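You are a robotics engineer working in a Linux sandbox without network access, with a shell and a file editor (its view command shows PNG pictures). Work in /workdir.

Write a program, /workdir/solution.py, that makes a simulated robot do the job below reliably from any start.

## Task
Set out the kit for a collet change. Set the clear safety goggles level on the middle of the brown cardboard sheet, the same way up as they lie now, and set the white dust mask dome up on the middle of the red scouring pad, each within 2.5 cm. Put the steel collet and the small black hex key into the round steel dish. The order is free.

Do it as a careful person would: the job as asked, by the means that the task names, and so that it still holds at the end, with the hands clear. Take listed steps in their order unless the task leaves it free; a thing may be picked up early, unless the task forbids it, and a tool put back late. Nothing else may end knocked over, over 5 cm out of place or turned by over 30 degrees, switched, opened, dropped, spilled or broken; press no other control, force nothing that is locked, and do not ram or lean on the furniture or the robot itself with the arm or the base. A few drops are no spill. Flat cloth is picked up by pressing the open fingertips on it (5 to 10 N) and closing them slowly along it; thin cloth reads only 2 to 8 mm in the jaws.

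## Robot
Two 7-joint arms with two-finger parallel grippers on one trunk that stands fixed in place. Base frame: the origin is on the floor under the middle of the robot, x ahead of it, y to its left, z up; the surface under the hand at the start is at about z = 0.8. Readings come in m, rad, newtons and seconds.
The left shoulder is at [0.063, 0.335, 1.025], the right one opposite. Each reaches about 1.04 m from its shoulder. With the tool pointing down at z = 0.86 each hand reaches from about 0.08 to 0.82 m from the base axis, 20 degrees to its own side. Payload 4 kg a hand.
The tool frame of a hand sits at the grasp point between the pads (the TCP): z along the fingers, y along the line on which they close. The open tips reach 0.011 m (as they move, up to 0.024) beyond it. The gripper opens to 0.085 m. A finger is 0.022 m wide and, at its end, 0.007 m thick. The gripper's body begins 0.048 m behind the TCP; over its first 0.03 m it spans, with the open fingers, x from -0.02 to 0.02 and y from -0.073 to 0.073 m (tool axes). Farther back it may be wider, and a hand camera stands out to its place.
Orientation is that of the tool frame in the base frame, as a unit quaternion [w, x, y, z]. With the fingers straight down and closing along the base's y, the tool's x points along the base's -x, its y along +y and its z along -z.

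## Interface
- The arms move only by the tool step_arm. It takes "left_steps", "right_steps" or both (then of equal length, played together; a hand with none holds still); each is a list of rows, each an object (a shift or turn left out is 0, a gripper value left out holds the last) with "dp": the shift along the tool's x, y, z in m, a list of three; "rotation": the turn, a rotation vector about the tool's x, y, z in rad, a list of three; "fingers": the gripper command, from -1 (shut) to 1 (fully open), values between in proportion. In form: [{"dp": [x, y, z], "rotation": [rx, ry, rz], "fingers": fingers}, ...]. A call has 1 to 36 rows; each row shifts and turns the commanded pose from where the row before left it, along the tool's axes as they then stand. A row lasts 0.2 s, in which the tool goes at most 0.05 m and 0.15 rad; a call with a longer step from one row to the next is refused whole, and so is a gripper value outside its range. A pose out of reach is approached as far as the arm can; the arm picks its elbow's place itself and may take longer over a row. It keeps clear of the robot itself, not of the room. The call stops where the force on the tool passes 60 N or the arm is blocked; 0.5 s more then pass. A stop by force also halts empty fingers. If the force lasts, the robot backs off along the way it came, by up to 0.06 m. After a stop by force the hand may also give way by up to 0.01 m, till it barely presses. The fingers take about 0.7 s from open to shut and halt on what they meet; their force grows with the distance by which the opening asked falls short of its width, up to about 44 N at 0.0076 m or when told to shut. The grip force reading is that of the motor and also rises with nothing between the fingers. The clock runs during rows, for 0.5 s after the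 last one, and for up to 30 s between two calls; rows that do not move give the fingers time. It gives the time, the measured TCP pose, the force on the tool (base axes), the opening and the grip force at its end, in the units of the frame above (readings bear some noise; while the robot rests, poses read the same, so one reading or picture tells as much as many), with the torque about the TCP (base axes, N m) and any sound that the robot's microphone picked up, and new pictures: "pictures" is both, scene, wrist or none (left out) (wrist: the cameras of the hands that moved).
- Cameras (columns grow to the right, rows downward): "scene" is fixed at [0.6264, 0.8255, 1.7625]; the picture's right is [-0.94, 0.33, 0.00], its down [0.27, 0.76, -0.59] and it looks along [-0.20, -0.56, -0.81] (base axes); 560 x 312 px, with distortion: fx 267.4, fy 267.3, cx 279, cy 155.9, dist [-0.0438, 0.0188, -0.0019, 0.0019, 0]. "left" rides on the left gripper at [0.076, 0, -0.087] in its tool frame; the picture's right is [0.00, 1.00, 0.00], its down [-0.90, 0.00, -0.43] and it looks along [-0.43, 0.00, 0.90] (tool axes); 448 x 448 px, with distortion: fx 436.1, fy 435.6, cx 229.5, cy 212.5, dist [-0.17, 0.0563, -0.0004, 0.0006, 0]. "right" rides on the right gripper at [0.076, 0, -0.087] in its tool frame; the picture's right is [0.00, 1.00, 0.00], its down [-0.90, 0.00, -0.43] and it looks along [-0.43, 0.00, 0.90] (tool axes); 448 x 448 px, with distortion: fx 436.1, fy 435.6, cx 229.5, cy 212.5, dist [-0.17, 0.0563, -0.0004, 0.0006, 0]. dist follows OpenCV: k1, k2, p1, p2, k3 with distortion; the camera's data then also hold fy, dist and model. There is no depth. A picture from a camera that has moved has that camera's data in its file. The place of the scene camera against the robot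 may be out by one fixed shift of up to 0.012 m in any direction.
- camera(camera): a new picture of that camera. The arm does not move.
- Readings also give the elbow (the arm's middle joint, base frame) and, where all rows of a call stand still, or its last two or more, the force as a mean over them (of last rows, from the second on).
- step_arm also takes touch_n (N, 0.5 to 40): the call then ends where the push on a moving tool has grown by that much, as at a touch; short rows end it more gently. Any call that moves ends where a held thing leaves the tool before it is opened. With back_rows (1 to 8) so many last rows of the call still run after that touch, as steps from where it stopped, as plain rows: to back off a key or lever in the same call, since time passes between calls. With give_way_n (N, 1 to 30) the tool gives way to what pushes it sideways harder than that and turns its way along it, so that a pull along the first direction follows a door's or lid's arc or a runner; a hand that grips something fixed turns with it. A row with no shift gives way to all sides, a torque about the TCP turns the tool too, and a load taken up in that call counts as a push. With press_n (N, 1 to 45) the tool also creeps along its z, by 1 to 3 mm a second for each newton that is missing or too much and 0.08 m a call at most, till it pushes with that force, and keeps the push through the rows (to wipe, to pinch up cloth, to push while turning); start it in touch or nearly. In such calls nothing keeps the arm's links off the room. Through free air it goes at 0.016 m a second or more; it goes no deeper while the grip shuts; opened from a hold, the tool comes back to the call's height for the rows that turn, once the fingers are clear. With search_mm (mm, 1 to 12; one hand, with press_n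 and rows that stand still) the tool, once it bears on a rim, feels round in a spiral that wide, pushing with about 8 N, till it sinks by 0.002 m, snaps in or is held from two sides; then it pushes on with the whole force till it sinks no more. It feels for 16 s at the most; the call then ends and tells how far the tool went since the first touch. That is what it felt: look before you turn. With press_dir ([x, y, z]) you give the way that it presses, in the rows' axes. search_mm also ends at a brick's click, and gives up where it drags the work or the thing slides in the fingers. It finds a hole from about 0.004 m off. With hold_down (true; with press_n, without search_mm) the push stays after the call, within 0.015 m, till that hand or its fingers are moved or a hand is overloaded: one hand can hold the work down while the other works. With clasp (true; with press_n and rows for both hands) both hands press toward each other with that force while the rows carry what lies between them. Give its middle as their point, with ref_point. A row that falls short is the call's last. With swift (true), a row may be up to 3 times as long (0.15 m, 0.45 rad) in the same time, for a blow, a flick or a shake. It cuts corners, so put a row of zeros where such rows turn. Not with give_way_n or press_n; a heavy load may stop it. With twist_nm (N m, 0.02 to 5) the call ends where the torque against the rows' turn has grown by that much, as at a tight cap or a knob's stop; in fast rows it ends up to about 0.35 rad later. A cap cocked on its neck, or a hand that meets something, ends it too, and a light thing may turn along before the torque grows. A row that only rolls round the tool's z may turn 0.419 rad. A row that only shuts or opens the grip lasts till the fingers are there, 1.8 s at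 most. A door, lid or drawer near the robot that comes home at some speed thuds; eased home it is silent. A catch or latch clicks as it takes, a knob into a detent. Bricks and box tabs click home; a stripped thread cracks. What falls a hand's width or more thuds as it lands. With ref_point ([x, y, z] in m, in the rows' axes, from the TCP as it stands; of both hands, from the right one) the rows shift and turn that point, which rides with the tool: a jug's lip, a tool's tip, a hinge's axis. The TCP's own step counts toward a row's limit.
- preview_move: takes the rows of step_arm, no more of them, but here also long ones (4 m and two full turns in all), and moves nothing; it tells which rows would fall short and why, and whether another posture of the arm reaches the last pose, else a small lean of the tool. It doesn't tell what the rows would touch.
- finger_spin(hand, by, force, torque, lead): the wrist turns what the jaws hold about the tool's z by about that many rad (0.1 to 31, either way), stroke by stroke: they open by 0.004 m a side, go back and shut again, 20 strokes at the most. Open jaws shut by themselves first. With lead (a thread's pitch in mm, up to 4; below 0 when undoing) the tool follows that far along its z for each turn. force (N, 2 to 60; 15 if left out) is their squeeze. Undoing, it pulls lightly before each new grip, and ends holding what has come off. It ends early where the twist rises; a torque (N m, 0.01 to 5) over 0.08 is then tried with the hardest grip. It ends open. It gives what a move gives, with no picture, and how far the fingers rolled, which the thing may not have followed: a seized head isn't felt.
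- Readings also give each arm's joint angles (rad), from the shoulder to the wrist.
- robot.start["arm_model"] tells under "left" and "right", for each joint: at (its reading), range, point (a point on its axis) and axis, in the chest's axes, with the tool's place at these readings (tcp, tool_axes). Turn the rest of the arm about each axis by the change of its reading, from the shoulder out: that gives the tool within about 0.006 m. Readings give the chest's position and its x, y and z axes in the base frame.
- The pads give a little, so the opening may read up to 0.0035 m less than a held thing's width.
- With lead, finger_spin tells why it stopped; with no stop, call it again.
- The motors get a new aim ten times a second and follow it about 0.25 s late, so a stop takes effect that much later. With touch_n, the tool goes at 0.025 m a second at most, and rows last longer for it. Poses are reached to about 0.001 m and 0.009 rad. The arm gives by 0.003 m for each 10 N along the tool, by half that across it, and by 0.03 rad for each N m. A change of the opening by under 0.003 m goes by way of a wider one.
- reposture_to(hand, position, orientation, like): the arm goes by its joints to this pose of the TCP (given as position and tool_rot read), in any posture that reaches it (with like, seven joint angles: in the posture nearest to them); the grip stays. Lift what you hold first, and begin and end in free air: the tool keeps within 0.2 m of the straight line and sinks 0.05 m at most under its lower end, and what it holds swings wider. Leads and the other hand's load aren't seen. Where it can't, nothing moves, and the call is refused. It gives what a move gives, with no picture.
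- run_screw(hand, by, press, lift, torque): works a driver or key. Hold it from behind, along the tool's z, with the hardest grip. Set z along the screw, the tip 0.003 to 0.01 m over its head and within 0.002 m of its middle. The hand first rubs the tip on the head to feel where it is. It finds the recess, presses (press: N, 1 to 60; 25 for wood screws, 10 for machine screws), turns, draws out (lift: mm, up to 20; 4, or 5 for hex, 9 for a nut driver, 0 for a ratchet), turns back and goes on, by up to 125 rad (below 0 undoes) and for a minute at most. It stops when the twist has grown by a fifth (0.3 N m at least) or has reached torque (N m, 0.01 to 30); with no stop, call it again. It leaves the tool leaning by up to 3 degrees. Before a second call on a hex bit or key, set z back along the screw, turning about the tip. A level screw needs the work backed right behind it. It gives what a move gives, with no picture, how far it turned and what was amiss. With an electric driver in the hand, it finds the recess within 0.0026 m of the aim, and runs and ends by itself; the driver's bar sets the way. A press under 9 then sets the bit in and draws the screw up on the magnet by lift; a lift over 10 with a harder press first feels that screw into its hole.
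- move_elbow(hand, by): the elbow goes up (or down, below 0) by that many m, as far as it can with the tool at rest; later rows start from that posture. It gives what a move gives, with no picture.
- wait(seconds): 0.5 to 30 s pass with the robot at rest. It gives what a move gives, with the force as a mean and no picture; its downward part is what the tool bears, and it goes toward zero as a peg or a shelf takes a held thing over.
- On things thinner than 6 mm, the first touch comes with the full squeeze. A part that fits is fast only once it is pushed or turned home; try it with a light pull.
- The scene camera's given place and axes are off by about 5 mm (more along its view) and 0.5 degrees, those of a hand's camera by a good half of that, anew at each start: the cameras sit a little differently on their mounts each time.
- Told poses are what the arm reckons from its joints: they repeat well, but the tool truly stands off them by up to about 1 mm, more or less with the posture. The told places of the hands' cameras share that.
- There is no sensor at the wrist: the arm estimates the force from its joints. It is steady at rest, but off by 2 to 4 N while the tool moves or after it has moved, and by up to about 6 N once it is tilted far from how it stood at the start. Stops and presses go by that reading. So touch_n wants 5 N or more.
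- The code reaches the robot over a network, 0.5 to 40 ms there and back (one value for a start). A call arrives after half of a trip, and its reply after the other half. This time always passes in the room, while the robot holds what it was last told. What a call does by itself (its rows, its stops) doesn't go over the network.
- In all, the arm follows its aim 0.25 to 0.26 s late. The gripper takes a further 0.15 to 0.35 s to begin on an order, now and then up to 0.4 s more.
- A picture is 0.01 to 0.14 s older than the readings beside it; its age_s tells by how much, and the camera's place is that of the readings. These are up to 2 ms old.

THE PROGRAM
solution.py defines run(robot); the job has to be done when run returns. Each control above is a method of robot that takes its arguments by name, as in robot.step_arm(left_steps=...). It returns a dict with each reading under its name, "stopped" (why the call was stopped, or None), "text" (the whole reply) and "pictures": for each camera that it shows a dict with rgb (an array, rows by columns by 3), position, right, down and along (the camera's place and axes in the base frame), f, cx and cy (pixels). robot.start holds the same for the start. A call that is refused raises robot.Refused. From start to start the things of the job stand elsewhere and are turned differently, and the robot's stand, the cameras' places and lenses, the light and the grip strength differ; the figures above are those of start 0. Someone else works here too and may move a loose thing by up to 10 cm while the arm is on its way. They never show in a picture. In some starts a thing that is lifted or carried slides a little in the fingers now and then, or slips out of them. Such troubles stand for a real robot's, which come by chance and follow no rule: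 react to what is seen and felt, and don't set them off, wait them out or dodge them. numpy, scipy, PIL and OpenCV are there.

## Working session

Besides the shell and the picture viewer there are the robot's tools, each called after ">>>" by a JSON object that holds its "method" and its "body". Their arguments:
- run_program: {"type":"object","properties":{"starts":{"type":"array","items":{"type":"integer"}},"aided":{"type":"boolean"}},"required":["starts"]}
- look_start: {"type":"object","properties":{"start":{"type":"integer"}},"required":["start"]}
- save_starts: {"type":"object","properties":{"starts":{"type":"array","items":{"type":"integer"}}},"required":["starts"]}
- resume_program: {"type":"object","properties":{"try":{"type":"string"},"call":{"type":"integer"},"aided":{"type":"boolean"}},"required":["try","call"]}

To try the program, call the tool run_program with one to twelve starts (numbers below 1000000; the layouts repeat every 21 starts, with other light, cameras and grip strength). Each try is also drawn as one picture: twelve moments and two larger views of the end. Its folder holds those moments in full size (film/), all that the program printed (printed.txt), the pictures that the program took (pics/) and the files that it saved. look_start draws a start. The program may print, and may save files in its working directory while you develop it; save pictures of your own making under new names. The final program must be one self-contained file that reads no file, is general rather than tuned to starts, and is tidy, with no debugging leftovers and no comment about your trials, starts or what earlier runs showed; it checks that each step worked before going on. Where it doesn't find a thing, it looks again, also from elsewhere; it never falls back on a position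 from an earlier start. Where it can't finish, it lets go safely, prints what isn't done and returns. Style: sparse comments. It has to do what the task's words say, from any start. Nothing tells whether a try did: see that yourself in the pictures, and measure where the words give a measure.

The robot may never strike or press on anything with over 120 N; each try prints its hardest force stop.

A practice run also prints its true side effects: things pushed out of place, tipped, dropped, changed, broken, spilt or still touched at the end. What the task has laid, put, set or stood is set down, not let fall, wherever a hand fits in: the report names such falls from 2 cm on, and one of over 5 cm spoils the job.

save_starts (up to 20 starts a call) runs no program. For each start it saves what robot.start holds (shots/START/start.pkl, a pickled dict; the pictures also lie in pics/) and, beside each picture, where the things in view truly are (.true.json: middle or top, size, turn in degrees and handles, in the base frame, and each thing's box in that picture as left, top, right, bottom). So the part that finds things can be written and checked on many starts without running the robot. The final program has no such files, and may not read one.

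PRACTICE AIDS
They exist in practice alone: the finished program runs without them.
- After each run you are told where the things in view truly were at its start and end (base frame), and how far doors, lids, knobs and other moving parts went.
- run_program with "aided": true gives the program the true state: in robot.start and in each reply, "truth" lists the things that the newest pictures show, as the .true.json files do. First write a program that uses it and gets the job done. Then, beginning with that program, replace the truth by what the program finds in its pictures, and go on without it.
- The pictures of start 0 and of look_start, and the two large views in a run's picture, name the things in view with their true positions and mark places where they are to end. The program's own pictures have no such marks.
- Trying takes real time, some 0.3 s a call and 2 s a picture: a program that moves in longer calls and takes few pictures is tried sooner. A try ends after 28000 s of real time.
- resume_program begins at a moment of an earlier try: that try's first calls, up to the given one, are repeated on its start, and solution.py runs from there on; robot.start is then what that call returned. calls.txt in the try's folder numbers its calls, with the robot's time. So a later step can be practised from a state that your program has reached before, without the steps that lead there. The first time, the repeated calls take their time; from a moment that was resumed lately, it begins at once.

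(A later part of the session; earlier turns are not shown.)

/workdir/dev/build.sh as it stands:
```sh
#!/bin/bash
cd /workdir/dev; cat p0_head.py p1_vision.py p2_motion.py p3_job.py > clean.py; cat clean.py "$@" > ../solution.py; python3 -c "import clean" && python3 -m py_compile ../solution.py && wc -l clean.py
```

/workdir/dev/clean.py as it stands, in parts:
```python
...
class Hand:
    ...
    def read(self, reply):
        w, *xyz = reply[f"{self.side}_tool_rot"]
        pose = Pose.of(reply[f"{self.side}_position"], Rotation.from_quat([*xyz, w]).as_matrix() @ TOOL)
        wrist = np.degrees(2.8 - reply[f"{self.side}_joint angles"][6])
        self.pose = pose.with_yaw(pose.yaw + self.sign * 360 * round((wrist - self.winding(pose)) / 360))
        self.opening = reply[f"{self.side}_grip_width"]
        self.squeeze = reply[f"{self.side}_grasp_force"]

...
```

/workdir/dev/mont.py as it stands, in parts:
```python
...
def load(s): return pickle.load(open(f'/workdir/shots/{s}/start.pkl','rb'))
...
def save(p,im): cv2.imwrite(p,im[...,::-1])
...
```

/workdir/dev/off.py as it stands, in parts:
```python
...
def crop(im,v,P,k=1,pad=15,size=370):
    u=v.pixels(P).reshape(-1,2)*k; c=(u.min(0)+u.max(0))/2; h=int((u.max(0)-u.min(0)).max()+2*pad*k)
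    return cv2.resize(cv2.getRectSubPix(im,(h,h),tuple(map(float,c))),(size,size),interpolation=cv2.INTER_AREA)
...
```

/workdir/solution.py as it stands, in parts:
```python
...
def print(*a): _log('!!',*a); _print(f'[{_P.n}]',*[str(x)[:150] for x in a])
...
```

```bash
cd /workdir/dev; ./build.sh; cmp clean.py ../solution.py && echo same; cp clean.py v3_backup.py; grep -nE "open\(|pickle|truth|import " ../solution.py; grep -n "#" ../solution.py | cut -c1-150; python3 - <<'EOF'
import ast,re
s=open('/workdir/solution.py').read(); t=ast.parse(s)
names=[n.name for n in ast.walk(t) if isinstance(n,(ast.FunctionDef,ast.ClassDef))]+[x.id for n in t.body if isinstance(n,ast.Assign) for y in n.targets for x in ast.walk(y) if isinstance(x,ast.Name)]+[a.name for n in t.body if isinstance(n,ast.ImportFrom) for a in n.names]
print('unused:',[n for n in set(names) if len(re.findall(r'\b'+n+r'\b',s))<2])
EOF
```

```text
1267 clean.py
same
2:from collections import namedtuple
3:from contextlib import suppress
4:from copy import copy
5:from functools import lru_cache, partial
6:from itertools import cycle, product
8:import cv2
9:import numpy as np
10:from scipy.interpolate import CubicSpline
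11:from scipy.spatial.transform import Rotation
17:# A hand's poses use axes with x ahead and z up while the fingers point down; TOOL maps them to the tool's axes.
30:# ---------------------------------------------------------------- geometry
140:# ---------------------------------------------------------------- vision
142:# Round edges: radius, height, brighter side (1 inside, -1 outside, 0 either), weight.
540:# ---------------------------------------------------------------- clearance
542:# Boxes from the place below the green button: console, buttons, switches, emergency stop, guard post, guard, machine.
598:# ---------------------------------------------------------------- hands
723:# ---------------------------------------------------------------- grasps and places
730:# Beyond the thing's width: the opening to approach, to grip and to let go, and the most that a hold may differ.
794:# ---------------------------------------------------------------- the job
837:    # ------------------------------------------------------------ moving
896:    # ------------------------------------------------------------ looking
1004:    # ------------------------------------------------------------ planning
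1102:    # ------------------------------------------------------------ handling
1115:        # From so near, the hand can shade a thing or be mirrored in it; a place seen twice from afar is trusted.
unused: ['__matmul__']
```

>>> {"method": "run_program", "body": {"starts": [100,101,102,103,104,105,106,107,108,109,110]}}

```text
start 100: the program ran to its end; ended at 237 s after 202 calls; force stops 0; side effects: none; picture: runs/021_start100/film.png
truly, at the start (base frame, m): safety goggles middle [0.525, 0.146, 0.837], turned -90.0 degrees; cardboard sheet middle [0.54, 0.416, 0.802], turned -90.0 degrees; dust mask middle [0.563, -0.196, 0.832], turned -7.0 degrees; scouring pad middle [0.525, -0.034, 0.805], turned -90.0 degrees; steel collet middle [0.637, -0.44, 0.821], turned -161.0 degrees; weighing dish middle [0.515, -0.368, 0.82], turned 129.0 degrees; four millimetre hex key middle [0.417, -0.288, 0.802], turned 83.0 degrees; nail brush middle [0.495, -0.504, 0.817], turned -90.0 degrees; console emergency stop middle [0.669, -0.55, 0.935], slid to 0.0 (shut 0.0, open 0.008); green start button middle [0.686, -0.335, 0.85], slid to -0.0 (shut 0.0, open 0.004); black stop button middle [0.686, -0.385, 0.85], slid to -0.0 (shut 0.0, open 0.004); blue count clear button middle [0.686, -0.435, 0.85], slid to -0.0 (shut 0.0, open 0.004); main switch middle [0.681, -0.581, 0.852], turned to 90.0 degrees (shut 0.0, open 90.0)
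truly, at the end (base frame, m): safety goggles middle [0.541, 0.414, 0.842], turned -91.0 degrees; cardboard sheet middle [0.54, 0.416, 0.802], turned -90.0 degrees; dust mask middle [0.527, -0.031, 0.84], turned -8.0 degrees; scouring pad middle [0.525, -0.034, 0.804], turned -90.0 degrees; steel collet middle [0.522, -0.376, 0.825], turned -161.0 degrees; weighing dish middle [0.515, -0.368, 0.82], turned 129.0 degrees; four millimetre hex key middle [0.518, -0.355, 0.828], turned 80.0 degrees; nail brush middle [0.495, -0.504, 0.817], turned -90.0 degrees; green start button middle [0.686, -0.335, 0.85], slid to -0.0 (shut 0.0, open 0.004); console emergency stop middle [0.669, -0.55, 0.935], slid to 0.0 (shut 0.0, open 0.008); black stop button middle [0.686, -0.385, 0.85], slid to -0.0 (shut 0.0, open 0.004); blue count clear button middle [0.686, -0.435, 0.85], slid to -0.0 (shut 0.0, open 0.004); cell light switch middle [0.681, -0.506, 0.852], turned to 90.0 degrees (shut 0.0, open 90.0)
truly, parts that move: console emergency stop slides from 0 (shut) to 8 (open) mm: 0 at the start, 0 to 0 on the way, 0 at the end; green start button slides from 0 (shut) to 4 (open) mm: -0 at the start, -0 to -0 on the way, -0 at the end; black stop button slides from 0 (shut) to 4 (open) mm: -0 at the start, -0 to -0 on the way, -0 at the end; blue count clear button slides from 0 (shut) to 4 (open) mm: -0 at the start, -0 to -0 on the way, -0 at the end; main switch turns from 0 (shut) to 90 (open) degrees: 90 at the start, 90 to 90 on the way, 90 at the end; cell light switch turns from 0 (shut) to 90 (open) degrees: 90 at the start, 90 to 90 on the way, 90 at the end; jaws drawer slides from 0 (shut) to 420 (open) mm: 0 at the start, 0 to 0 on the way, 0 at the end; collets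 drawer slides from 0 (shut) to 420 (open) mm: 0 at the start, 0 to 0 on the way, 0 at the end

start 101: the program ran to its end; ended at 243 s after 201 calls; force stops 0; side effects: none; picture: runs/021_start101/film.png
truly, at the start (base frame, m): safety goggles middle [0.425, 0.145, 0.837], turned -90.0 degrees; cardboard sheet middle [0.44, 0.415, 0.802], turned -90.0 degrees; dust mask middle [0.385, -0.193, 0.832], turned -85.0 degrees; scouring pad middle [0.425, -0.035, 0.805], turned -90.0 degrees; steel collet middle [0.434, -0.378, 0.821], turned 6.0 degrees; weighing dish middle [0.5, -0.569, 0.82], turned -85.0 degrees; four millimetre hex key middle [0.44, -0.302, 0.802], turned -160.0 degrees; eighty-hole perforated plate middle [0.724, 0.056, 0.876], turned -89.0 degrees; console emergency stop middle [0.569, -0.55, 0.935], slid to 0.0 (shut 0.0, open 0.008); nail brush middle [0.395, -0.505, 0.817], turned -90.0 degrees; blue count clear button middle [0.586, -0.435, 0.85], slid to -0.0 (shut 0.0, open 0.004); black stop button middle [0.586, -0.385, 0.85], slid to -0.0 (shut 0.0, open 0.004); cell light switch middle [0.581, -0.506, 0.852], turned to 90.0 degrees (shut 0.0, open 90.0); green start button middle [0.586, -0.335, 0.85], slid to -0.0 (shut 0.0, open 0.004); main switch middle [0.581, -0.581, 0.852], turned to 90.0 degrees (shut 0.0, open 90.0)
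truly, at the end (base frame, m): safety goggles middle [0.441, 0.411, 0.842], turned -92.0 degrees; cardboard sheet middle [0.44, 0.415, 0.802], turned -90.0 degrees; dust mask middle [0.43, -0.034, 0.84], turned -85.0 degrees; scouring pad middle [0.426, -0.035, 0.804], turned -90.0 degrees; steel collet middle [0.492, -0.581, 0.825], turned -39.0 degrees; weighing dish middle [0.5, -0.569, 0.82], turned -85.0 degrees; four millimetre hex key middle [0.507, -0.579, 0.827], turned -49.0 degrees; green start button middle [0.586, -0.335, 0.85], slid to -0.0 (shut 0.0, open 0.004); black stop button middle [0.586, -0.385, 0.85], slid to -0.0 (shut 0.0, open 0.004); console emergency stop middle [0.569, -0.55, 0.935], slid to 0.0 (shut 0.0, open 0.008); blue count clear button middle [0.586, -0.435, 0.85], slid to -0.0 (shut 0.0, open 0.004); nail brush middle [0.395, -0.505, 0.817], turned -90.0 degrees; cell light switch middle [0.581, -0.506, 0.852], turned to 90.0 degrees (shut 0.0, open 90.0); main switch middle [0.581, -0.581, 0.852], turned to 90.0 degrees (shut 0.0, open 90.0); jaws drawer middle [0.502, 0.285, 0.687], slid to 0.0 (shut 0.0, open 0.42)
truly, parts that move: console emergency stop slides from 0 (shut) to 8 (open) mm: 0 at the start, 0 to 0 on the way, 0 at the end; blue count clear button slides from 0 (shut) to 4 (open) mm: -0 at the start, -0 to -0 on the way, -0 at the end; black stop button slides from 0 (shut) to 4 (open) mm: -0 at the start, -0 to -0 on the way, -0 at the end; cell light switch turns from 0 (shut) to 90 (open) degrees: 90 at the start, 90 to 90 on the way, 90 at the end; green start button slides from 0 (shut) to 4 (open) mm: -0 at the start, -0 to -0 on the way, -0 at the end; main switch turns from 0 (shut) to 90 (open) degrees: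 90 at the start, 90 to 90 on the way, 90 at the end; jaws drawer slides from 0 (shut) to 420 (open) mm: 0 at the start, 0 to 0 on the way, 0 at the end; collets drawer slides from 0 (shut) to 420 (open) mm: 0 at the start, 0 to 0 on the way, 0 at the end

start 102: the program ran to its end; ended at 259 s after 223 calls; force stops 0; side effects: none; picture: runs/021_start102/film.png
truly, at the start (base frame, m): safety goggles middle [0.525, 0.233, 0.837], turned -90.0 degrees; cardboard sheet middle [0.497, 0.593, 0.802], turned -92.0 degrees; dust mask middle [0.439, -0.107, 0.832], turned -90.0 degrees; scouring pad middle [0.485, 0.052, 0.805], turned -96.0 degrees; steel collet middle [0.586, -0.056, 0.821], turned -141.0 degrees; weighing dish middle [0.626, -0.395, 0.82], turned -117.0 degrees; four millimetre hex key middle [0.412, -0.337, 0.802], turned 78.0 degrees; nail brush middle [0.495, -0.417, 0.817], turned -90.0 degrees; green start button middle [0.686, -0.285, 0.85], slid to -0.0 (shut 0.0, open 0.004); black stop button middle [0.686, -0.335, 0.85], slid to -0.0 (shut 0.0, open 0.004); blue count clear button middle [0.686, -0.385, 0.85], slid to -0.0 (shut 0.0, open 0.004)
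truly, at the end (base frame, m): safety goggles middle [0.497, 0.592, 0.842], turned -90.0 degrees; cardboard sheet middle [0.497, 0.593, 0.802], turned -92.0 degrees; dust mask middle [0.491, 0.053, 0.84], turned -90.0 degrees; scouring pad middle [0.485, 0.052, 0.804], turned -96.0 degrees; steel collet middle [0.635, -0.398, 0.825], turned 174.0 degrees; weighing dish middle [0.626, -0.394, 0.82], turned -117.0 degrees; four millimetre hex key middle [0.631, -0.383, 0.827], turned 50.0 degrees; nail brush middle [0.495, -0.417, 0.817], turned -90.0 degrees; console emergency stop middle [0.669, -0.5, 0.935], slid to 0.0 (shut 0.0, open 0.008); black stop button middle [0.686, -0.335, 0.85], slid to -0.0 (shut 0.0, open 0.004); blue count clear button middle [0.686, -0.385, 0.85], slid to -0.0 (shut 0.0, open 0.004); cell light switch middle [0.681, -0.456, 0.852], turned to 90.0 degrees (shut 0.0, open 90.0); main switch middle [0.681, -0.531, 0.852], turned to 90.0 degrees (shut 0.0, open 90.0)
truly, parts that move: green start button slides from 0 (shut) to 4 (open) mm: -0 at the start, -0 to -0 on the way, -0 at the end; black stop button slides from 0 (shut) to 4 (open) mm: -0 at the start, -0 to -0 on the way, -0 at the end; blue count clear button slides from 0 (shut) to 4 (open) mm: -0 at the start, -0 to -0 on the way, -0 at the end; console emergency stop slides from 0 (shut) to 8 (open) mm: 0 at the start, 0 to 0 on the way, 0 at the end; cell light switch turns from 0 (shut) to 90 (open) degrees: 90 at the start, 90 to 90 on the way, 90 at the end; main switch turns from 0 (shut) to 90 (open) degrees: 90 at the start, 90 to 90 on the way, 90 at the end; jaws drawer slides from 0 (shut) to 420 (open) mm: 0 at the start, 0 to 0 on the way, 0 at the end; collets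 drawer slides from 0 (shut) to 420 (open) mm: 0 at the start, 0 to 0 on the way, 0 at the end
the collet isn't seen where it was

start 103: the program ran to its end; ended at 235 s after 202 calls; force stops 0; side effects: none; picture: runs/021_start103/film.png
truly, at the start (base frame, m): safety goggles middle [0.475, 0.29, 0.837], turned -90.0 degrees; cardboard sheet middle [0.455, 0.533, 0.802], turned -17.0 degrees; dust mask middle [0.475, -0.05, 0.832], turned -90.0 degrees; scouring pad middle [0.475, 0.11, 0.805], turned -90.0 degrees; steel collet middle [0.6, -0.085, 0.821], turned -97.0 degrees; weighing dish middle [0.542, -0.285, 0.82], turned 83.0 degrees; four millimetre hex key middle [0.381, -0.18, 0.802], turned 104.0 degrees; green start button middle [0.636, -0.235, 0.85], slid to -0.0 (shut 0.0, open 0.004); nail brush middle [0.445, -0.36, 0.817], turned -90.0 degrees; black stop button middle [0.636, -0.285, 0.85], slid to -0.0 (shut 0.0, open 0.004); console emergency stop middle [0.619, -0.45, 0.935], slid to 0.0 (shut 0.0, open 0.008); cell light switch middle [0.632, -0.406, 0.852], turned to 90.0 degrees (shut 0.0, open 90.0); eighty-hole perforated plate middle [0.774, 0.156, 0.876], turned -89.0 degrees
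truly, at the end (base frame, m): safety goggles middle [0.457, 0.53, 0.842], turned -91.0 degrees; cardboard sheet middle [0.455, 0.533, 0.802], turned -17.0 degrees; dust mask middle [0.478, 0.112, 0.84], turned -89.0 degrees; scouring pad middle [0.476, 0.111, 0.804], turned -90.0 degrees; steel collet middle [0.553, -0.286, 0.825], turned -113.0 degrees; weighing dish middle [0.542, -0.285, 0.82], turned 83.0 degrees; four millimetre hex key middle [0.539, -0.273, 0.827], turned 100.0 degrees; nail brush middle [0.445, -0.36, 0.817], turned -90.0 degrees; console emergency stop middle [0.619, -0.45, 0.935], slid to 0.0 (shut 0.0, open 0.008); blue count clear button middle [0.636, -0.335, 0.85], slid to -0.0 (shut 0.0, open 0.004); black stop button middle [0.636, -0.285, 0.85], slid to -0.0 (shut 0.0, open 0.004); cell light switch middle [0.632, -0.406, 0.852], turned to 90.0 degrees (shut 0.0, open 90.0); green start button middle [0.636, -0.235, 0.85], slid to -0.0 (shut 0.0, open 0.004); main switch middle [0.631, -0.481, 0.852], turned to 90.0 degrees (shut 0.0, open 90.0)
truly, parts that move: green start button slides from 0 (shut) to 4 (open) mm: -0 at the start, -0 to -0 on the way, -0 at the end; black stop button slides from 0 (shut) to 4 (open) mm: -0 at the start, -0 to -0 on the way, -0 at the end; console emergency stop slides from 0 (shut) to 8 (open) mm: 0 at the start, 0 to 0 on the way, 0 at the end; cell light switch turns from 0 (shut) to 90 (open) degrees: 90 at the start, 90 to 90 on the way, 90 at the end; blue count clear button slides from 0 (shut) to 4 (open) mm: -0 at the start, -0 to -0 on the way, -0 at the end; main switch turns from 0 (shut) to 90 (open) degrees: 90 at the start, 90 to 90 on the way, 90 at the end; jaws drawer slides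 from 0 (shut) to 420 (open) mm: 0 at the start, 0 to 0 on the way, 0 at the end; collets drawer slides from 0 (shut) to 420 (open) mm: 0 at the start, 0 to 0 on the way, 0 at the end

start 104: the program ran to its end; ended at 281 s after 245 calls; force stops 0; side effects: none; picture: runs/021_start104/film.png
truly, at the start (base frame, m): safety goggles middle [0.546, 0.202, 0.837], turned 2.0 degrees; cardboard sheet middle [0.527, 0.447, 0.802], turned 99.0 degrees; dust mask middle [0.566, -0.154, 0.832], turned -146.0 degrees; scouring pad middle [0.525, 0.032, 0.805], turned -90.0 degrees; steel collet middle [0.569, -0.459, 0.821], turned -94.0 degrees; weighing dish middle [0.623, -0.339, 0.82], turned -99.0 degrees; four millimetre hex key middle [0.47, -0.291, 0.802], turned 147.0 degrees; nail brush middle [0.495, -0.438, 0.817], turned -90.0 degrees; console emergency stop middle [0.669, -0.5, 0.935], slid to 0.0 (shut 0.0, open 0.008); black stop button middle [0.686, -0.335, 0.85], slid to -0.0 (shut 0.0, open 0.004); blue count clear button middle [0.686, -0.385, 0.85], slid to -0.0 (shut 0.0, open 0.004); green start button middle [0.686, -0.285, 0.85], slid to -0.0 (shut 0.0, open 0.004); cell light switch middle [0.681, -0.456, 0.852], turned to 90.0 degrees (shut 0.0, open 90.0); main switch middle [0.681, -0.531, 0.852], turned to 90.0 degrees (shut 0.0, open 90.0); eighty-hole perforated plate middle [0.824, 0.106, 0.876], turned -89.0 degrees
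truly, at the end (base frame, m): safety goggles middle [0.524, 0.446, 0.842], turned 34.0 degrees; cardboard sheet middle [0.527, 0.447, 0.802], turned 99.0 degrees; dust mask middle [0.527, 0.031, 0.84], turned -145.0 degrees; scouring pad middle [0.525, 0.032, 0.804], turned -90.0 degrees; steel collet middle [0.632, -0.347, 0.825], turned -109.0 degrees; weighing dish middle [0.623, -0.339, 0.82], turned -99.0 degrees; four millimetre hex key middle [0.624, -0.325, 0.828], turned 80.0 degrees; nail brush middle [0.495, -0.438, 0.817], turned -90.0 degrees; console emergency stop middle [0.669, -0.5, 0.935], slid to 0.0 (shut 0.0, open 0.008); black stop button middle [0.686, -0.335, 0.85], slid to -0.0 (shut 0.0, open 0.004); green start button middle [0.686, -0.285, 0.85], slid to -0.0 (shut 0.0, open 0.004); blue count clear button middle [0.686, -0.385, 0.85], slid to -0.0 (shut 0.0, open 0.004); cell light switch middle [0.681, -0.456, 0.852], turned to 90.0 degrees (shut 0.0, open 90.0); main switch middle [0.681, -0.531, 0.852], turned to 90.0 degrees (shut 0.0, open 90.0)
truly, parts that move: console emergency stop slides from 0 (shut) to 8 (open) mm: 0 at the start, 0 to 0 on the way, 0 at the end; black stop button slides from 0 (shut) to 4 (open) mm: -0 at the start, -0 to -0 on the way, -0 at the end; blue count clear button slides from 0 (shut) to 4 (open) mm: -0 at the start, -0 to -0 on the way, -0 at the end; green start button slides from 0 (shut) to 4 (open) mm: -0 at the start, -0 to -0 on the way, -0 at the end; cell light switch turns from 0 (shut) to 90 (open) degrees: 90 at the start, 90 to 90 on the way, 90 at the end; main switch turns from 0 (shut) to 90 (open) degrees: 90 at the start, 90 to 90 on the way, 90 at the end; jaws drawer slides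 from 0 (shut) to 420 (open) mm: 0 at the start, 0 to 0 on the way, 0 at the end; collets drawer slides from 0 (shut) to 420 (open) mm: 0 at the start, 0 to 0 on the way, 0 at the end

start 105: the program ran to its end; ended at 224 s after 202 calls; force stops 0; side effects: none; picture: runs/021_start105/film.png
truly, at the start (base frame, m): safety goggles middle [0.491, 0.182, 0.837], turned -95.0 degrees; cardboard sheet middle [0.516, 0.558, 0.802], turned 169.0 degrees; dust mask middle [0.447, -0.125, 0.832], turned -88.0 degrees; scouring pad middle [0.522, 0.013, 0.805], turned -10.0 degrees; steel collet middle [0.629, -0.112, 0.821], turned 44.0 degrees; weighing dish middle [0.613, -0.377, 0.82], turned -150.0 degrees; four millimetre hex key middle [0.475, -0.228, 0.802], turned 3.0 degrees; nail brush middle [0.495, -0.444, 0.817], turned -90.0 degrees; green start button middle [0.686, -0.285, 0.85], slid to -0.0 (shut 0.0, open 0.004); black stop button middle [0.686, -0.335, 0.85], slid to -0.0 (shut 0.0, open 0.004); console emergency stop middle [0.669, -0.5, 0.935], slid to 0.0 (shut 0.0, open 0.008); blue count clear button middle [0.686, -0.385, 0.85], slid to -0.0 (shut 0.0, open 0.004)
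truly, at the end (base frame, m): safety goggles middle [0.514, 0.557, 0.842], turned -101.0 degrees; cardboard sheet middle [0.516, 0.558, 0.802], turned 169.0 degrees; dust mask middle [0.525, 0.015, 0.84], turned -88.0 degrees; scouring pad middle [0.522, 0.013, 0.804], turned -10.0 degrees; steel collet middle [0.609, -0.383, 0.825], turned 29.0 degrees; weighing dish middle [0.613, -0.377, 0.82], turned -150.0 degrees; four millimetre hex key middle [0.625, -0.383, 0.827], turned -40.0 degrees; nail brush middle [0.495, -0.444, 0.817], turned -90.0 degrees; console emergency stop middle [0.669, -0.5, 0.935], slid to 0.0 (shut 0.0, open 0.008); black stop button middle [0.686, -0.335, 0.85], slid to -0.0 (shut 0.0, open 0.004); blue count clear button middle [0.686, -0.385, 0.85], slid to -0.0 (shut 0.0, open 0.004); cell light switch middle [0.681, -0.456, 0.852], turned to 90.0 degrees (shut 0.0, open 90.0); main switch middle [0.681, -0.531, 0.852], turned to 90.0 degrees (shut 0.0, open 90.0)
truly, parts that move: green start button slides from 0 (shut) to 4 (open) mm: -0 at the start, -0 to -0 on the way, -0 at the end; black stop button slides from 0 (shut) to 4 (open) mm: -0 at the start, -0 to -0 on the way, -0 at the end; console emergency stop slides from 0 (shut) to 8 (open) mm: 0 at the start, 0 to 0 on the way, 0 at the end; blue count clear button slides from 0 (shut) to 4 (open) mm: -0 at the start, -0 to -0 on the way, -0 at the end; cell light switch turns from 0 (shut) to 90 (open) degrees: 90 at the start, 90 to 90 on the way, 90 at the end; main switch turns from 0 (shut) to 90 (open) degrees: 90 at the start, 90 to 90 on the way, 90 at the end; jaws drawer slides from 0 (shut) to 420 (open) mm: 0 at the start, 0 to 0 on the way, 0 at the end;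 collets drawer slides from 0 (shut) to 420 (open) mm: 0 at the start, 0 to 0 on the way, 0 at the end

start 106: the program ran to its end; ended at 252 s after 212 calls; force stops 0; side effects: none; picture: runs/021_start106/film.png
truly, at the start (base frame, m): safety goggles middle [0.58, 0.14, 0.837], turned -79.0 degrees; cardboard sheet middle [0.52, 0.424, 0.802], turned 82.0 degrees; dust mask middle [0.525, -0.226, 0.832], turned -90.0 degrees; scouring pad middle [0.574, -0.058, 0.805], turned 156.0 degrees; steel collet middle [0.634, -0.308, 0.821], turned 49.0 degrees; weighing dish middle [0.628, -0.463, 0.82], turned -171.0 degrees; four millimetre hex key middle [0.418, -0.349, 0.802], turned 77.0 degrees; nail brush middle [0.495, -0.536, 0.817], turned -90.0 degrees; console emergency stop middle [0.669, -0.5, 0.935], slid to 0.0 (shut 0.0, open 0.008); black stop button middle [0.686, -0.335, 0.85], slid to -0.0 (shut 0.0, open 0.004); blue count clear button middle [0.686, -0.385, 0.85], slid to -0.0 (shut 0.0, open 0.004); green start button middle [0.686, -0.285, 0.85], slid to -0.0 (shut 0.0, open 0.004); cell light switch middle [0.681, -0.456, 0.852], turned to 90.0 degrees (shut 0.0, open 90.0); eighty-hole perforated plate middle [0.824, 0.106, 0.876], turned -89.0 degrees; main switch middle [0.681, -0.531, 0.852], turned to 90.0 degrees (shut 0.0, open 90.0)
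truly, at the end (base frame, m): safety goggles middle [0.523, 0.425, 0.842], turned -80.0 degrees; cardboard sheet middle [0.52, 0.424, 0.802], turned 82.0 degrees; dust mask middle [0.579, -0.055, 0.84], turned -88.0 degrees; scouring pad middle [0.574, -0.058, 0.804], turned 156.0 degrees; steel collet middle [0.635, -0.467, 0.825], turned 34.0 degrees; weighing dish middle [0.628, -0.463, 0.82], turned -171.0 degrees; four millimetre hex key middle [0.63, -0.452, 0.827], turned 79.0 degrees; console emergency stop middle [0.669, -0.5, 0.935], slid to 0.0 (shut 0.0, open 0.008); nail brush middle [0.495, -0.536, 0.817], turned -90.0 degrees; black stop button middle [0.686, -0.335, 0.85], slid to -0.0 (shut 0.0, open 0.004); blue count clear button middle [0.686, -0.385, 0.85], slid to -0.0 (shut 0.0, open 0.004); cell light switch middle [0.681, -0.456, 0.852], turned to 90.0 degrees (shut 0.0, open 90.0); main switch middle [0.681, -0.531, 0.852], turned to 90.0 degrees (shut 0.0, open 90.0)
truly, parts that move: console emergency stop slides from 0 (shut) to 8 (open) mm: 0 at the start, 0 to 0 on the way, 0 at the end; black stop button slides from 0 (shut) to 4 (open) mm: -0 at the start, -0 to -0 on the way, -0 at the end; blue count clear button slides from 0 (shut) to 4 (open) mm: -0 at the start, -0 to -0 on the way, -0 at the end; green start button slides from 0 (shut) to 4 (open) mm: -0 at the start, -0 to -0 on the way, -0 at the end; cell light switch turns from 0 (shut) to 90 (open) degrees: 90 at the start, 90 to 90 on the way, 90 at the end; main switch turns from 0 (shut) to 90 (open) degrees: 90 at the start, 90 to 90 on the way, 90 at the end; jaws drawer slides from 0 (shut) to 420 (open) mm: 0 at the start, 0 to 0 on the way, 0 at the end; collets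 drawer slides from 0 (shut) to 420 (open) mm: 0 at the start, 0 to 0 on the way, 0 at the end

start 107: the program ran to its end; ended at 258 s after 238 calls; force stops 0; side effects: none; picture: runs/021_start107/film.png
truly, at the start (base frame, m): safety goggles middle [0.475, 0.294, 0.837], turned -90.0 degrees; cardboard sheet middle [0.453, 0.596, 0.802], turned -96.0 degrees; dust mask middle [0.4, -0.13, 0.832], turned -94.0 degrees; scouring pad middle [0.418, 0.114, 0.805], turned -24.0 degrees; steel collet middle [0.577, -0.108, 0.821], turned 162.0 degrees; weighing dish middle [0.565, -0.371, 0.82], turned 99.0 degrees; four millimetre hex key middle [0.393, -0.276, 0.802], turned -87.0 degrees; green start button middle [0.636, -0.235, 0.85], slid to -0.0 (shut 0.0, open 0.004); nail brush middle [0.445, -0.356, 0.817], turned -90.0 degrees; black stop button middle [0.636, -0.285, 0.85], slid to -0.0 (shut 0.0, open 0.004); console emergency stop middle [0.619, -0.45, 0.935], slid to 0.0 (shut 0.0, open 0.008); cell light switch middle [0.632, -0.406, 0.852], turned to 90.0 degrees (shut 0.0, open 90.0); main switch middle [0.632, -0.481, 0.852], turned to 90.0 degrees (shut 0.0, open 90.0)
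truly, at the end (base frame, m): safety goggles middle [0.453, 0.594, 0.842], turned -91.0 degrees; cardboard sheet middle [0.453, 0.596, 0.802], turned -96.0 degrees; dust mask middle [0.428, 0.116, 0.84], turned -94.0 degrees; scouring pad middle [0.418, 0.114, 0.804], turned -24.0 degrees; steel collet middle [0.553, -0.37, 0.825], turned 162.0 degrees; weighing dish middle [0.565, -0.371, 0.82], turned 99.0 degrees; four millimetre hex key middle [0.563, -0.382, 0.827], turned -89.0 degrees; nail brush middle [0.445, -0.356, 0.817], turned -90.0 degrees; console emergency stop middle [0.619, -0.45, 0.935], slid to 0.0 (shut 0.0, open 0.008); blue count clear button middle [0.636, -0.335, 0.85], slid to -0.0 (shut 0.0, open 0.004); black stop button middle [0.636, -0.285, 0.85], slid to -0.0 (shut 0.0, open 0.004); cell light switch middle [0.632, -0.406, 0.852], turned to 90.0 degrees (shut 0.0, open 90.0); green start button middle [0.636, -0.235, 0.85], slid to -0.0 (shut 0.0, open 0.004); main switch middle [0.632, -0.481, 0.852], turned to 90.0 degrees (shut 0.0, open 90.0)
truly, parts that move: green start button slides from 0 (shut) to 4 (open) mm: -0 at the start, -0 to -0 on the way, -0 at the end; black stop button slides from 0 (shut) to 4 (open) mm: -0 at the start, -0 to -0 on the way, -0 at the end; console emergency stop slides from 0 (shut) to 8 (open) mm: 0 at the start, 0 to 0 on the way, 0 at the end; cell light switch turns from 0 (shut) to 90 (open) degrees: 90 at the start, 90 to 90 on the way, 90 at the end; main switch turns from 0 (shut) to 90 (open) degrees: 90 at the start, 90 to 90 on the way, 90 at the end; blue count clear button slides from 0 (shut) to 4 (open) mm: -0 at the start, -0 to -0 on the way, -0 at the end; jaws drawer slides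 from 0 (shut) to 420 (open) mm: 0 at the start, 0 to 0 on the way, 0 at the end; collets drawer slides from 0 (shut) to 420 (open) mm: 0 at the start, 0 to 0 on the way, 0 at the end
the right hand stopped in row 7 (right hand): the held thing left the tool; the commanded pose is now the measured one

start 108: the program ran to its end; ended at 233 s after 202 calls; force stops 0; side effects: none; picture: runs/021_start108/film.png
truly, at the start (base frame, m): safety goggles middle [0.518, 0.145, 0.837], turned 94.0 degrees; cardboard sheet middle [0.547, 0.491, 0.802], turned -90.0 degrees; dust mask middle [0.601, -0.175, 0.832], turned 77.0 degrees; scouring pad middle [0.516, -0.026, 0.805], turned -12.0 degrees; steel collet middle [0.593, -0.478, 0.821], turned -171.0 degrees; weighing dish middle [0.545, -0.393, 0.82], turned -90.0 degrees; four millimetre hex key middle [0.438, -0.272, 0.79], turned -8.0 degrees; nail brush middle [0.495, -0.483, 0.817], turned -90.0 degrees; console emergency stop middle [0.669, -0.55, 0.935], slid to 0.0 (shut 0.0, open 0.008); black stop button middle [0.686, -0.385, 0.85], slid to -0.0 (shut 0.0, open 0.004); green start button middle [0.686, -0.335, 0.85], slid to -0.0 (shut 0.0, open 0.004); blue count clear button middle [0.686, -0.435, 0.85], slid to -0.0 (shut 0.0, open 0.004); cell light switch middle [0.681, -0.506, 0.852], turned to 90.0 degrees (shut 0.0, open 90.0); eighty-hole perforated plate middle [0.824, 0.056, 0.876], turned -89.0 degrees; jaws drawer middle [0.602, 0.285, 0.687], slid to 0.0 (shut 0.0, open 0.42)
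truly, at the end (base frame, m): safety goggles middle [0.548, 0.491, 0.842], turned 94.0 degrees; cardboard sheet middle [0.547, 0.491, 0.802], turned -90.0 degrees; dust mask middle [0.513, -0.023, 0.84], turned 77.0 degrees; scouring pad middle [0.516, -0.026, 0.804], turned -12.0 degrees; steel collet middle [0.545, -0.373, 0.825], turned 129.0 degrees; weighing dish middle [0.545, -0.393, 0.82], turned -90.0 degrees; four millimetre hex key middle [0.563, -0.386, 0.828], turned -14.0 degrees; nail brush middle [0.495, -0.483, 0.817], turned -90.0 degrees; green start button middle [0.686, -0.335, 0.85], slid to -0.0 (shut 0.0, open 0.004); console emergency stop middle [0.669, -0.55, 0.935], slid to 0.0 (shut 0.0, open 0.008); black stop button middle [0.686, -0.385, 0.85], slid to -0.0 (shut 0.0, open 0.004); blue count clear button middle [0.686, -0.435, 0.85], slid to -0.0 (shut 0.0, open 0.004); cell light switch middle [0.681, -0.506, 0.852], turned to 90.0 degrees (shut 0.0, open 90.0)
truly, parts that move: console emergency stop slides from 0 (shut) to 8 (open) mm: 0 at the start, 0 to 0 on the way, 0 at the end; black stop button slides from 0 (shut) to 4 (open) mm: -0 at the start, -0 to -0 on the way, -0 at the end; green start button slides from 0 (shut) to 4 (open) mm: -0 at the start, -0 to -0 on the way, -0 at the end; blue count clear button slides from 0 (shut) to 4 (open) mm: -0 at the start, -0 to -0 on the way, -0 at the end; cell light switch turns from 0 (shut) to 90 (open) degrees: 90 at the start, 90 to 90 on the way, 90 at the end; jaws drawer slides from 0 (shut) to 420 (open) mm: 0 at the start, 0 to 0 on the way, 0 at the end; main switch turns from 0 (shut) to 90 (open) degrees: 90 at the start, 90 to 90 on the way, 90 at the end; collets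 drawer slides from 0 (shut) to 420 (open) mm: 0 at the start, 0 to 0 on the way, 0 at the end

start 109: the program ran to its end; ended at 260 s after 224 calls; force stops 0; side effects: none; picture: runs/021_start109/film.png
truly, at the start (base frame, m): safety goggles middle [0.475, 0.168, 0.837], turned -90.0 degrees; cardboard sheet middle [0.49, 0.438, 0.802], turned -90.0 degrees; dust mask middle [0.475, -0.172, 0.832], turned -90.0 degrees; scouring pad middle [0.532, -0.013, 0.805], turned -104.0 degrees; steel collet middle [0.525, -0.307, 0.821], turned -3.0 degrees; weighing dish middle [0.561, -0.46, 0.82], turned 159.0 degrees; four millimetre hex key middle [0.426, -0.28, 0.802], turned -5.0 degrees; console emergency stop middle [0.619, -0.55, 0.935], slid to 0.0 (shut 0.0, open 0.008); blue count clear button middle [0.636, -0.435, 0.85], slid to -0.0 (shut 0.0, open 0.004); black stop button middle [0.636, -0.385, 0.85], slid to -0.0 (shut 0.0, open 0.004); green start button middle [0.636, -0.335, 0.85], slid to -0.0 (shut 0.0, open 0.004); nail brush middle [0.445, -0.482, 0.817], turned -90.0 degrees; cell light switch middle [0.631, -0.506, 0.852], turned to 90.0 degrees (shut 0.0, open 90.0); main switch middle [0.631, -0.581, 0.852], turned to 90.0 degrees (shut 0.0, open 90.0); eighty-hole perforated plate middle [0.774, 0.056, 0.876], turned -89.0 degrees
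truly, at the end (base frame, m): safety goggles middle [0.492, 0.44, 0.842], turned -87.0 degrees; cardboard sheet middle [0.49, 0.438, 0.802], turned -90.0 degrees; dust mask middle [0.536, -0.012, 0.84], turned -92.0 degrees; scouring pad middle [0.532, -0.013, 0.804], turned -104.0 degrees; steel collet middle [0.553, -0.466, 0.825], turned -79.0 degrees; weighing dish middle [0.561, -0.46, 0.82], turned 159.0 degrees; four millimetre hex key middle [0.572, -0.463, 0.827], turned -20.0 degrees; nail brush middle [0.445, -0.482, 0.817], turned -90.0 degrees; green start button middle [0.636, -0.335, 0.85], slid to -0.0 (shut 0.0, open 0.004); console emergency stop middle [0.619, -0.55, 0.935], slid to 0.0 (shut 0.0, open 0.008); black stop button middle [0.636, -0.385, 0.85], slid to -0.0 (shut 0.0, open 0.004); blue count clear button middle [0.636, -0.435, 0.85], slid to -0.0 (shut 0.0, open 0.004); cell light switch middle [0.631, -0.506, 0.852], turned to 90.0 degrees (shut 0.0, open 90.0); main switch middle [0.631, -0.581, 0.852], turned to 90.0 degrees (shut 0.0, open 90.0)
truly, parts that move: console emergency stop slides from 0 (shut) to 8 (open) mm: 0 at the start, 0 to 0 on the way, 0 at the end; blue count clear button slides from 0 (shut) to 4 (open) mm: -0 at the start, -0 to -0 on the way, -0 at the end; black stop button slides from 0 (shut) to 4 (open) mm: -0 at the start, -0 to -0 on the way, -0 at the end; green start button slides from 0 (shut) to 4 (open) mm: -0 at the start, -0 to -0 on the way, -0 at the end; cell light switch turns from 0 (shut) to 90 (open) degrees: 90 at the start, 90 to 90 on the way, 90 at the end; main switch turns from 0 (shut) to 90 (open) degrees: 90 at the start, 90 to 90 on the way, 90 at the end; jaws drawer slides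 from 0 (shut) to 420 (open) mm: 0 at the start, 0 to 0 on the way, 0 at the end; collets drawer slides from 0 (shut) to 420 (open) mm: 0 at the start, 0 to 0 on the way, 0 at the end
the left hand stopped in row 9 (left hand): the held thing left the tool; the commanded pose is now the measured one

start 110: the program ran to its end; ended at 256 s after 223 calls; force stops 0; side effects: none; picture: runs/021_start110/film.png
truly, at the start (base frame, m): safety goggles middle [0.525, 0.236, 0.837], turned -90.0 degrees; cardboard sheet middle [0.529, 0.621, 0.802], turned -4.0 degrees; dust mask middle [0.444, -0.15, 0.832], turned -88.0 degrees; scouring pad middle [0.525, 0.056, 0.805], turned -90.0 degrees; steel collet middle [0.658, -0.107, 0.821], turned 109.0 degrees; weighing dish middle [0.608, -0.446, 0.82], turned 83.0 degrees; four millimetre hex key middle [0.429, -0.284, 0.802], turned -123.0 degrees; nail brush middle [0.495, -0.414, 0.817], turned -90.0 degrees; green start button middle [0.686, -0.285, 0.85], slid to -0.0 (shut 0.0, open 0.004); black stop button middle [0.686, -0.335, 0.85], slid to -0.0 (shut 0.0, open 0.004); blue count clear button middle [0.686, -0.385, 0.85], slid to -0.0 (shut 0.0, open 0.004); console emergency stop middle [0.669, -0.5, 0.935], slid to 0.0 (shut 0.0, open 0.008); cell light switch middle [0.682, -0.456, 0.852], turned to 90.0 degrees (shut 0.0, open 90.0); main switch middle [0.682, -0.531, 0.852], turned to 90.0 degrees (shut 0.0, open 90.0)
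truly, at the end (base frame, m): safety goggles middle [0.53, 0.622, 0.842], turned -90.0 degrees; cardboard sheet middle [0.529, 0.621, 0.802], turned -4.0 degrees; dust mask middle [0.531, 0.058, 0.84], turned -89.0 degrees; scouring pad middle [0.526, 0.056, 0.804], turned -90.0 degrees; steel collet middle [0.599, -0.445, 0.825], turned 64.0 degrees; weighing dish middle [0.608, -0.446, 0.82], turned 83.0 degrees; four millimetre hex key middle [0.613, -0.456, 0.827], turned -69.0 degrees; nail brush middle [0.495, -0.414, 0.817], turned -90.0 degrees; console emergency stop middle [0.669, -0.5, 0.935], slid to 0.0 (shut 0.0, open 0.008); black stop button middle [0.686, -0.335, 0.85], slid to -0.0 (shut 0.0, open 0.004); blue count clear button middle [0.686, -0.385, 0.85], slid to -0.0 (shut 0.0, open 0.004); cell light switch middle [0.682, -0.456, 0.852], turned to 90.0 degrees (shut 0.0, open 90.0); main switch middle [0.682, -0.531, 0.852], turned to 90.0 degrees (shut 0.0, open 90.0)
truly, parts that move: green start button slides from 0 (shut) to 4 (open) mm: -0 at the start, -0 to -0 on the way, -0 at the end; black stop button slides from 0 (shut) to 4 (open) mm: -0 at the start, -0 to -0 on the way, -0 at the end; blue count clear button slides from 0 (shut) to 4 (open) mm: -0 at the start, -0 to -0 on the way, -0 at the end; console emergency stop slides from 0 (shut) to 8 (open) mm: 0 at the start, 0 to 0 on the way, 0 at the end; cell light switch turns from 0 (shut) to 90 (open) degrees: 90 at the start, 90 to 90 on the way, 90 at the end; main switch turns from 0 (shut) to 90 (open) degrees: 90 at the start, 90 to 90 on the way, 90 at the end; jaws drawer slides from 0 (shut) to 420 (open) mm: 0 at the start, 0 to 0 on the way, 0 at the end; collets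 drawer slides from 0 (shut) to 420 (open) mm: 0 at the start, 0 to 0 on the way, 0 at the end
the key isn't seen where it was
```

```bash
cd /workdir/runs; ls 021_start104/film | tr '\n' ' '; echo; for s in 103 104 107; do echo $s $(ls 021_start$s/pics/*.png | wc -l); python3 - <<EOF
import json,glob
o=[]
for f in sorted(glob.glob('021_start$s/pics/*.json')):
    d=json.load(open(f)); p=d['position']; n=f.split('/')[-1]
    o.append('%s%s(%.2f %.2f %.2f)'%(n[1:3],n[4],*p))
print(' '.join(o[16:]) if $s!=103 else '')
EOF
done; python3 - <<'EOF'
from PIL import Image
S=range(100,111); W=Image.new('RGB',(1560,1000))
for i,s in enumerate(S):
    im=Image.open(f'/workdir/runs/021_start{s}/film.png'); 
    W.paste(im.crop((960,410,1200,590)).resize((300,225)),(i%3*520,i//3*250))
    W.paste(im.crop((760,600,1160,1000)).resize((220,220)),(i%3*520+300,i//3*250))
W.save('/workdir/view/ends1.png')
EOF
```

```text
00_0s.png 01_29s.png 02_45s.png 03_67s.png 04_88s.png 05_105s.png 06_119s.png 07_143s.png 08_176s.png 09_207s.png 10_244s.png 11_281s.png 
103 62

104 80
43l(0.45 0.15 1.12) 46l(0.43 0.35 1.21) 51l(0.47 0.12 1.00) 68l(0.43 0.39 1.13) 71l(0.46 0.32 1.21) 75r(0.48 -0.11 1.06) 79r(0.43 0.08 1.10) 83r(0.50 -0.12 1.00) 94r(0.46 0.07 0.99) 02r(0.45 0.08 1.07) 06r(0.43 0.08 1.10) 09r(0.55 -0.33 1.05) 11r(0.55 -0.27 1.05) 15r(0.46 -0.20 1.03) 17r(0.43 -0.25 1.03) 22r(0.52 -0.34 0.94) 28r(0.52 -0.34 0.93) 33r(0.60 -0.42 0.95) 41r(0.60 -0.47 1.10) 43r(0.60 -0.41 1.10) 46r(0.58 -0.45 1.08) 48r(0.52 -0.43 1.08) 51r(0.56 -0.48 1.04) 53r(0.56 -0.42 1.04) 57r(0.53 -0.55 1.03) 59r(0.53 -0.49 1.03) 63r(0.52 -0.55 0.95) 72r(0.56 -0.41 0.96) 80r(0.57 -0.44 1.09) 82r(0.51 -0.43 1.09) 85r(0.56 -0.48 1.04) 87r(0.56 -0.42 1.04) 91r(0.57 -0.47 1.13) 93r(0.59 -0.41 1.12) 96r(0.57 -0.46 1.10) 98r(0.57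 -0.40 1.10) 01r(0.57 -0.44 1.08) 03r(0.57 -0.38 1.08) 06r(0.56 -0.48 1.04) 08r(0.56 -0.42 1.04) 12r(0.57 -0.44 1.08) 14r(0.52 -0.43 1.08) 17r(0.55 -0.06 1.07) 20r(0.55 -0.07 1.10) 23r(0.60 -0.13 1.16) 25r(0.54 -0.13 1.16) 29r(0.55 -0.07 1.10) 32r(0.55 -0.07 1.10) 35r(0.55 -0.07 1.10) 38r(0.42 -0.38 1.16) 40r(0.44 -0.32 1.16) 42l(0.44 0.58 1.16) 44l(0.40 0.63 1.16) 46l(0.42 0.39 1.16) 48l(0.40 0.45 1.16) 50l(0.42 0.16 1.16) 52l(0.41 0.21 1.16) 55r(0.42 -0.21 1.16) 57r(0.44 -0.15 1.16) 60r(0.42 -0.03 1.16) 62r(0.44 0.03 1.16) 66r(0.43 0.08 1.10) 69l(0.45 0.37 1.13) 73l(0.46 0.33 1.21)
107 72
41l(0.38 0.24 1.12) 45l(0.38 0.48 1.21) 50l(0.39 0.21 1.00) 67l(0.45 0.48 1.13) 71l(0.45 0.46 1.21) 74r(0.40 -0.04 1.06) 78r(0.42 0.22 1.10) 82r(0.40 -0.05 1.00) 94r(0.42 0.20 0.99) 02r(0.42 0.21 1.07) 05r(0.42 0.22 1.10) 09r(0.50 -0.34 1.06) 11r(0.50 -0.28 1.06) 14r(0.35 -0.20 1.03) 16r(0.41 -0.20 1.03) 21r(0.40 -0.20 0.94) 28r(0.40 -0.20 0.93) 38r(0.50 -0.34 1.05) 40r(0.50 -0.28 1.05) 44r(0.39 -0.27 1.03) 46r(0.46 -0.26 1.03) 49r(0.37 -0.18 1.17) 51r(0.43 -0.18 1.17) 54r(0.36 -0.20 1.03) 57r(0.42 -0.20 1.03) 61r(0.39 -0.21 0.94) 68r(0.39 -0.21 0.93) 72r(0.55 -0.29 0.96) 80r(0.50 -0.29 1.04) 82r(0.50 -0.23 1.04) 86r(0.44 -0.35 1.04) 88r(0.50 -0.35 1.04) 91r(0.48 -0.37 1.05) 93r(0.48 -0.31 1.05) 96r(0.51 -0.12 1.03) 98r(0.51 -0.06 1.03) 03r(0.50 -0.09 0.97) 12r(0.48 -0.35 0.98) 19r(0.44 -0.35 1.04) 21r(0.50 -0.35 1.04) 25r(0.49 -0.35 1.05) 27r(0.49 -0.29 1.05) 30r(0.49 -0.36 1.03) 32r(0.49 -0.30 1.03) 35r(0.49 -0.36 1.05) 37r(0.49 -0.30 1.05) 40r(0.49 -0.36 1.03) 42r(0.49 -0.30 1.03) 46r(0.49 -0.36 1.05) 48r(0.49 -0.30 1.05) 51r(0.46 -0.36 1.10) 53r(0.52 -0.36 1.10) 56r(0.38 0.20 1.07) 59r(0.39 0.22 1.10) 63l(0.45 0.48 1.13) 66l(0.45 0.46 1.21)
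```

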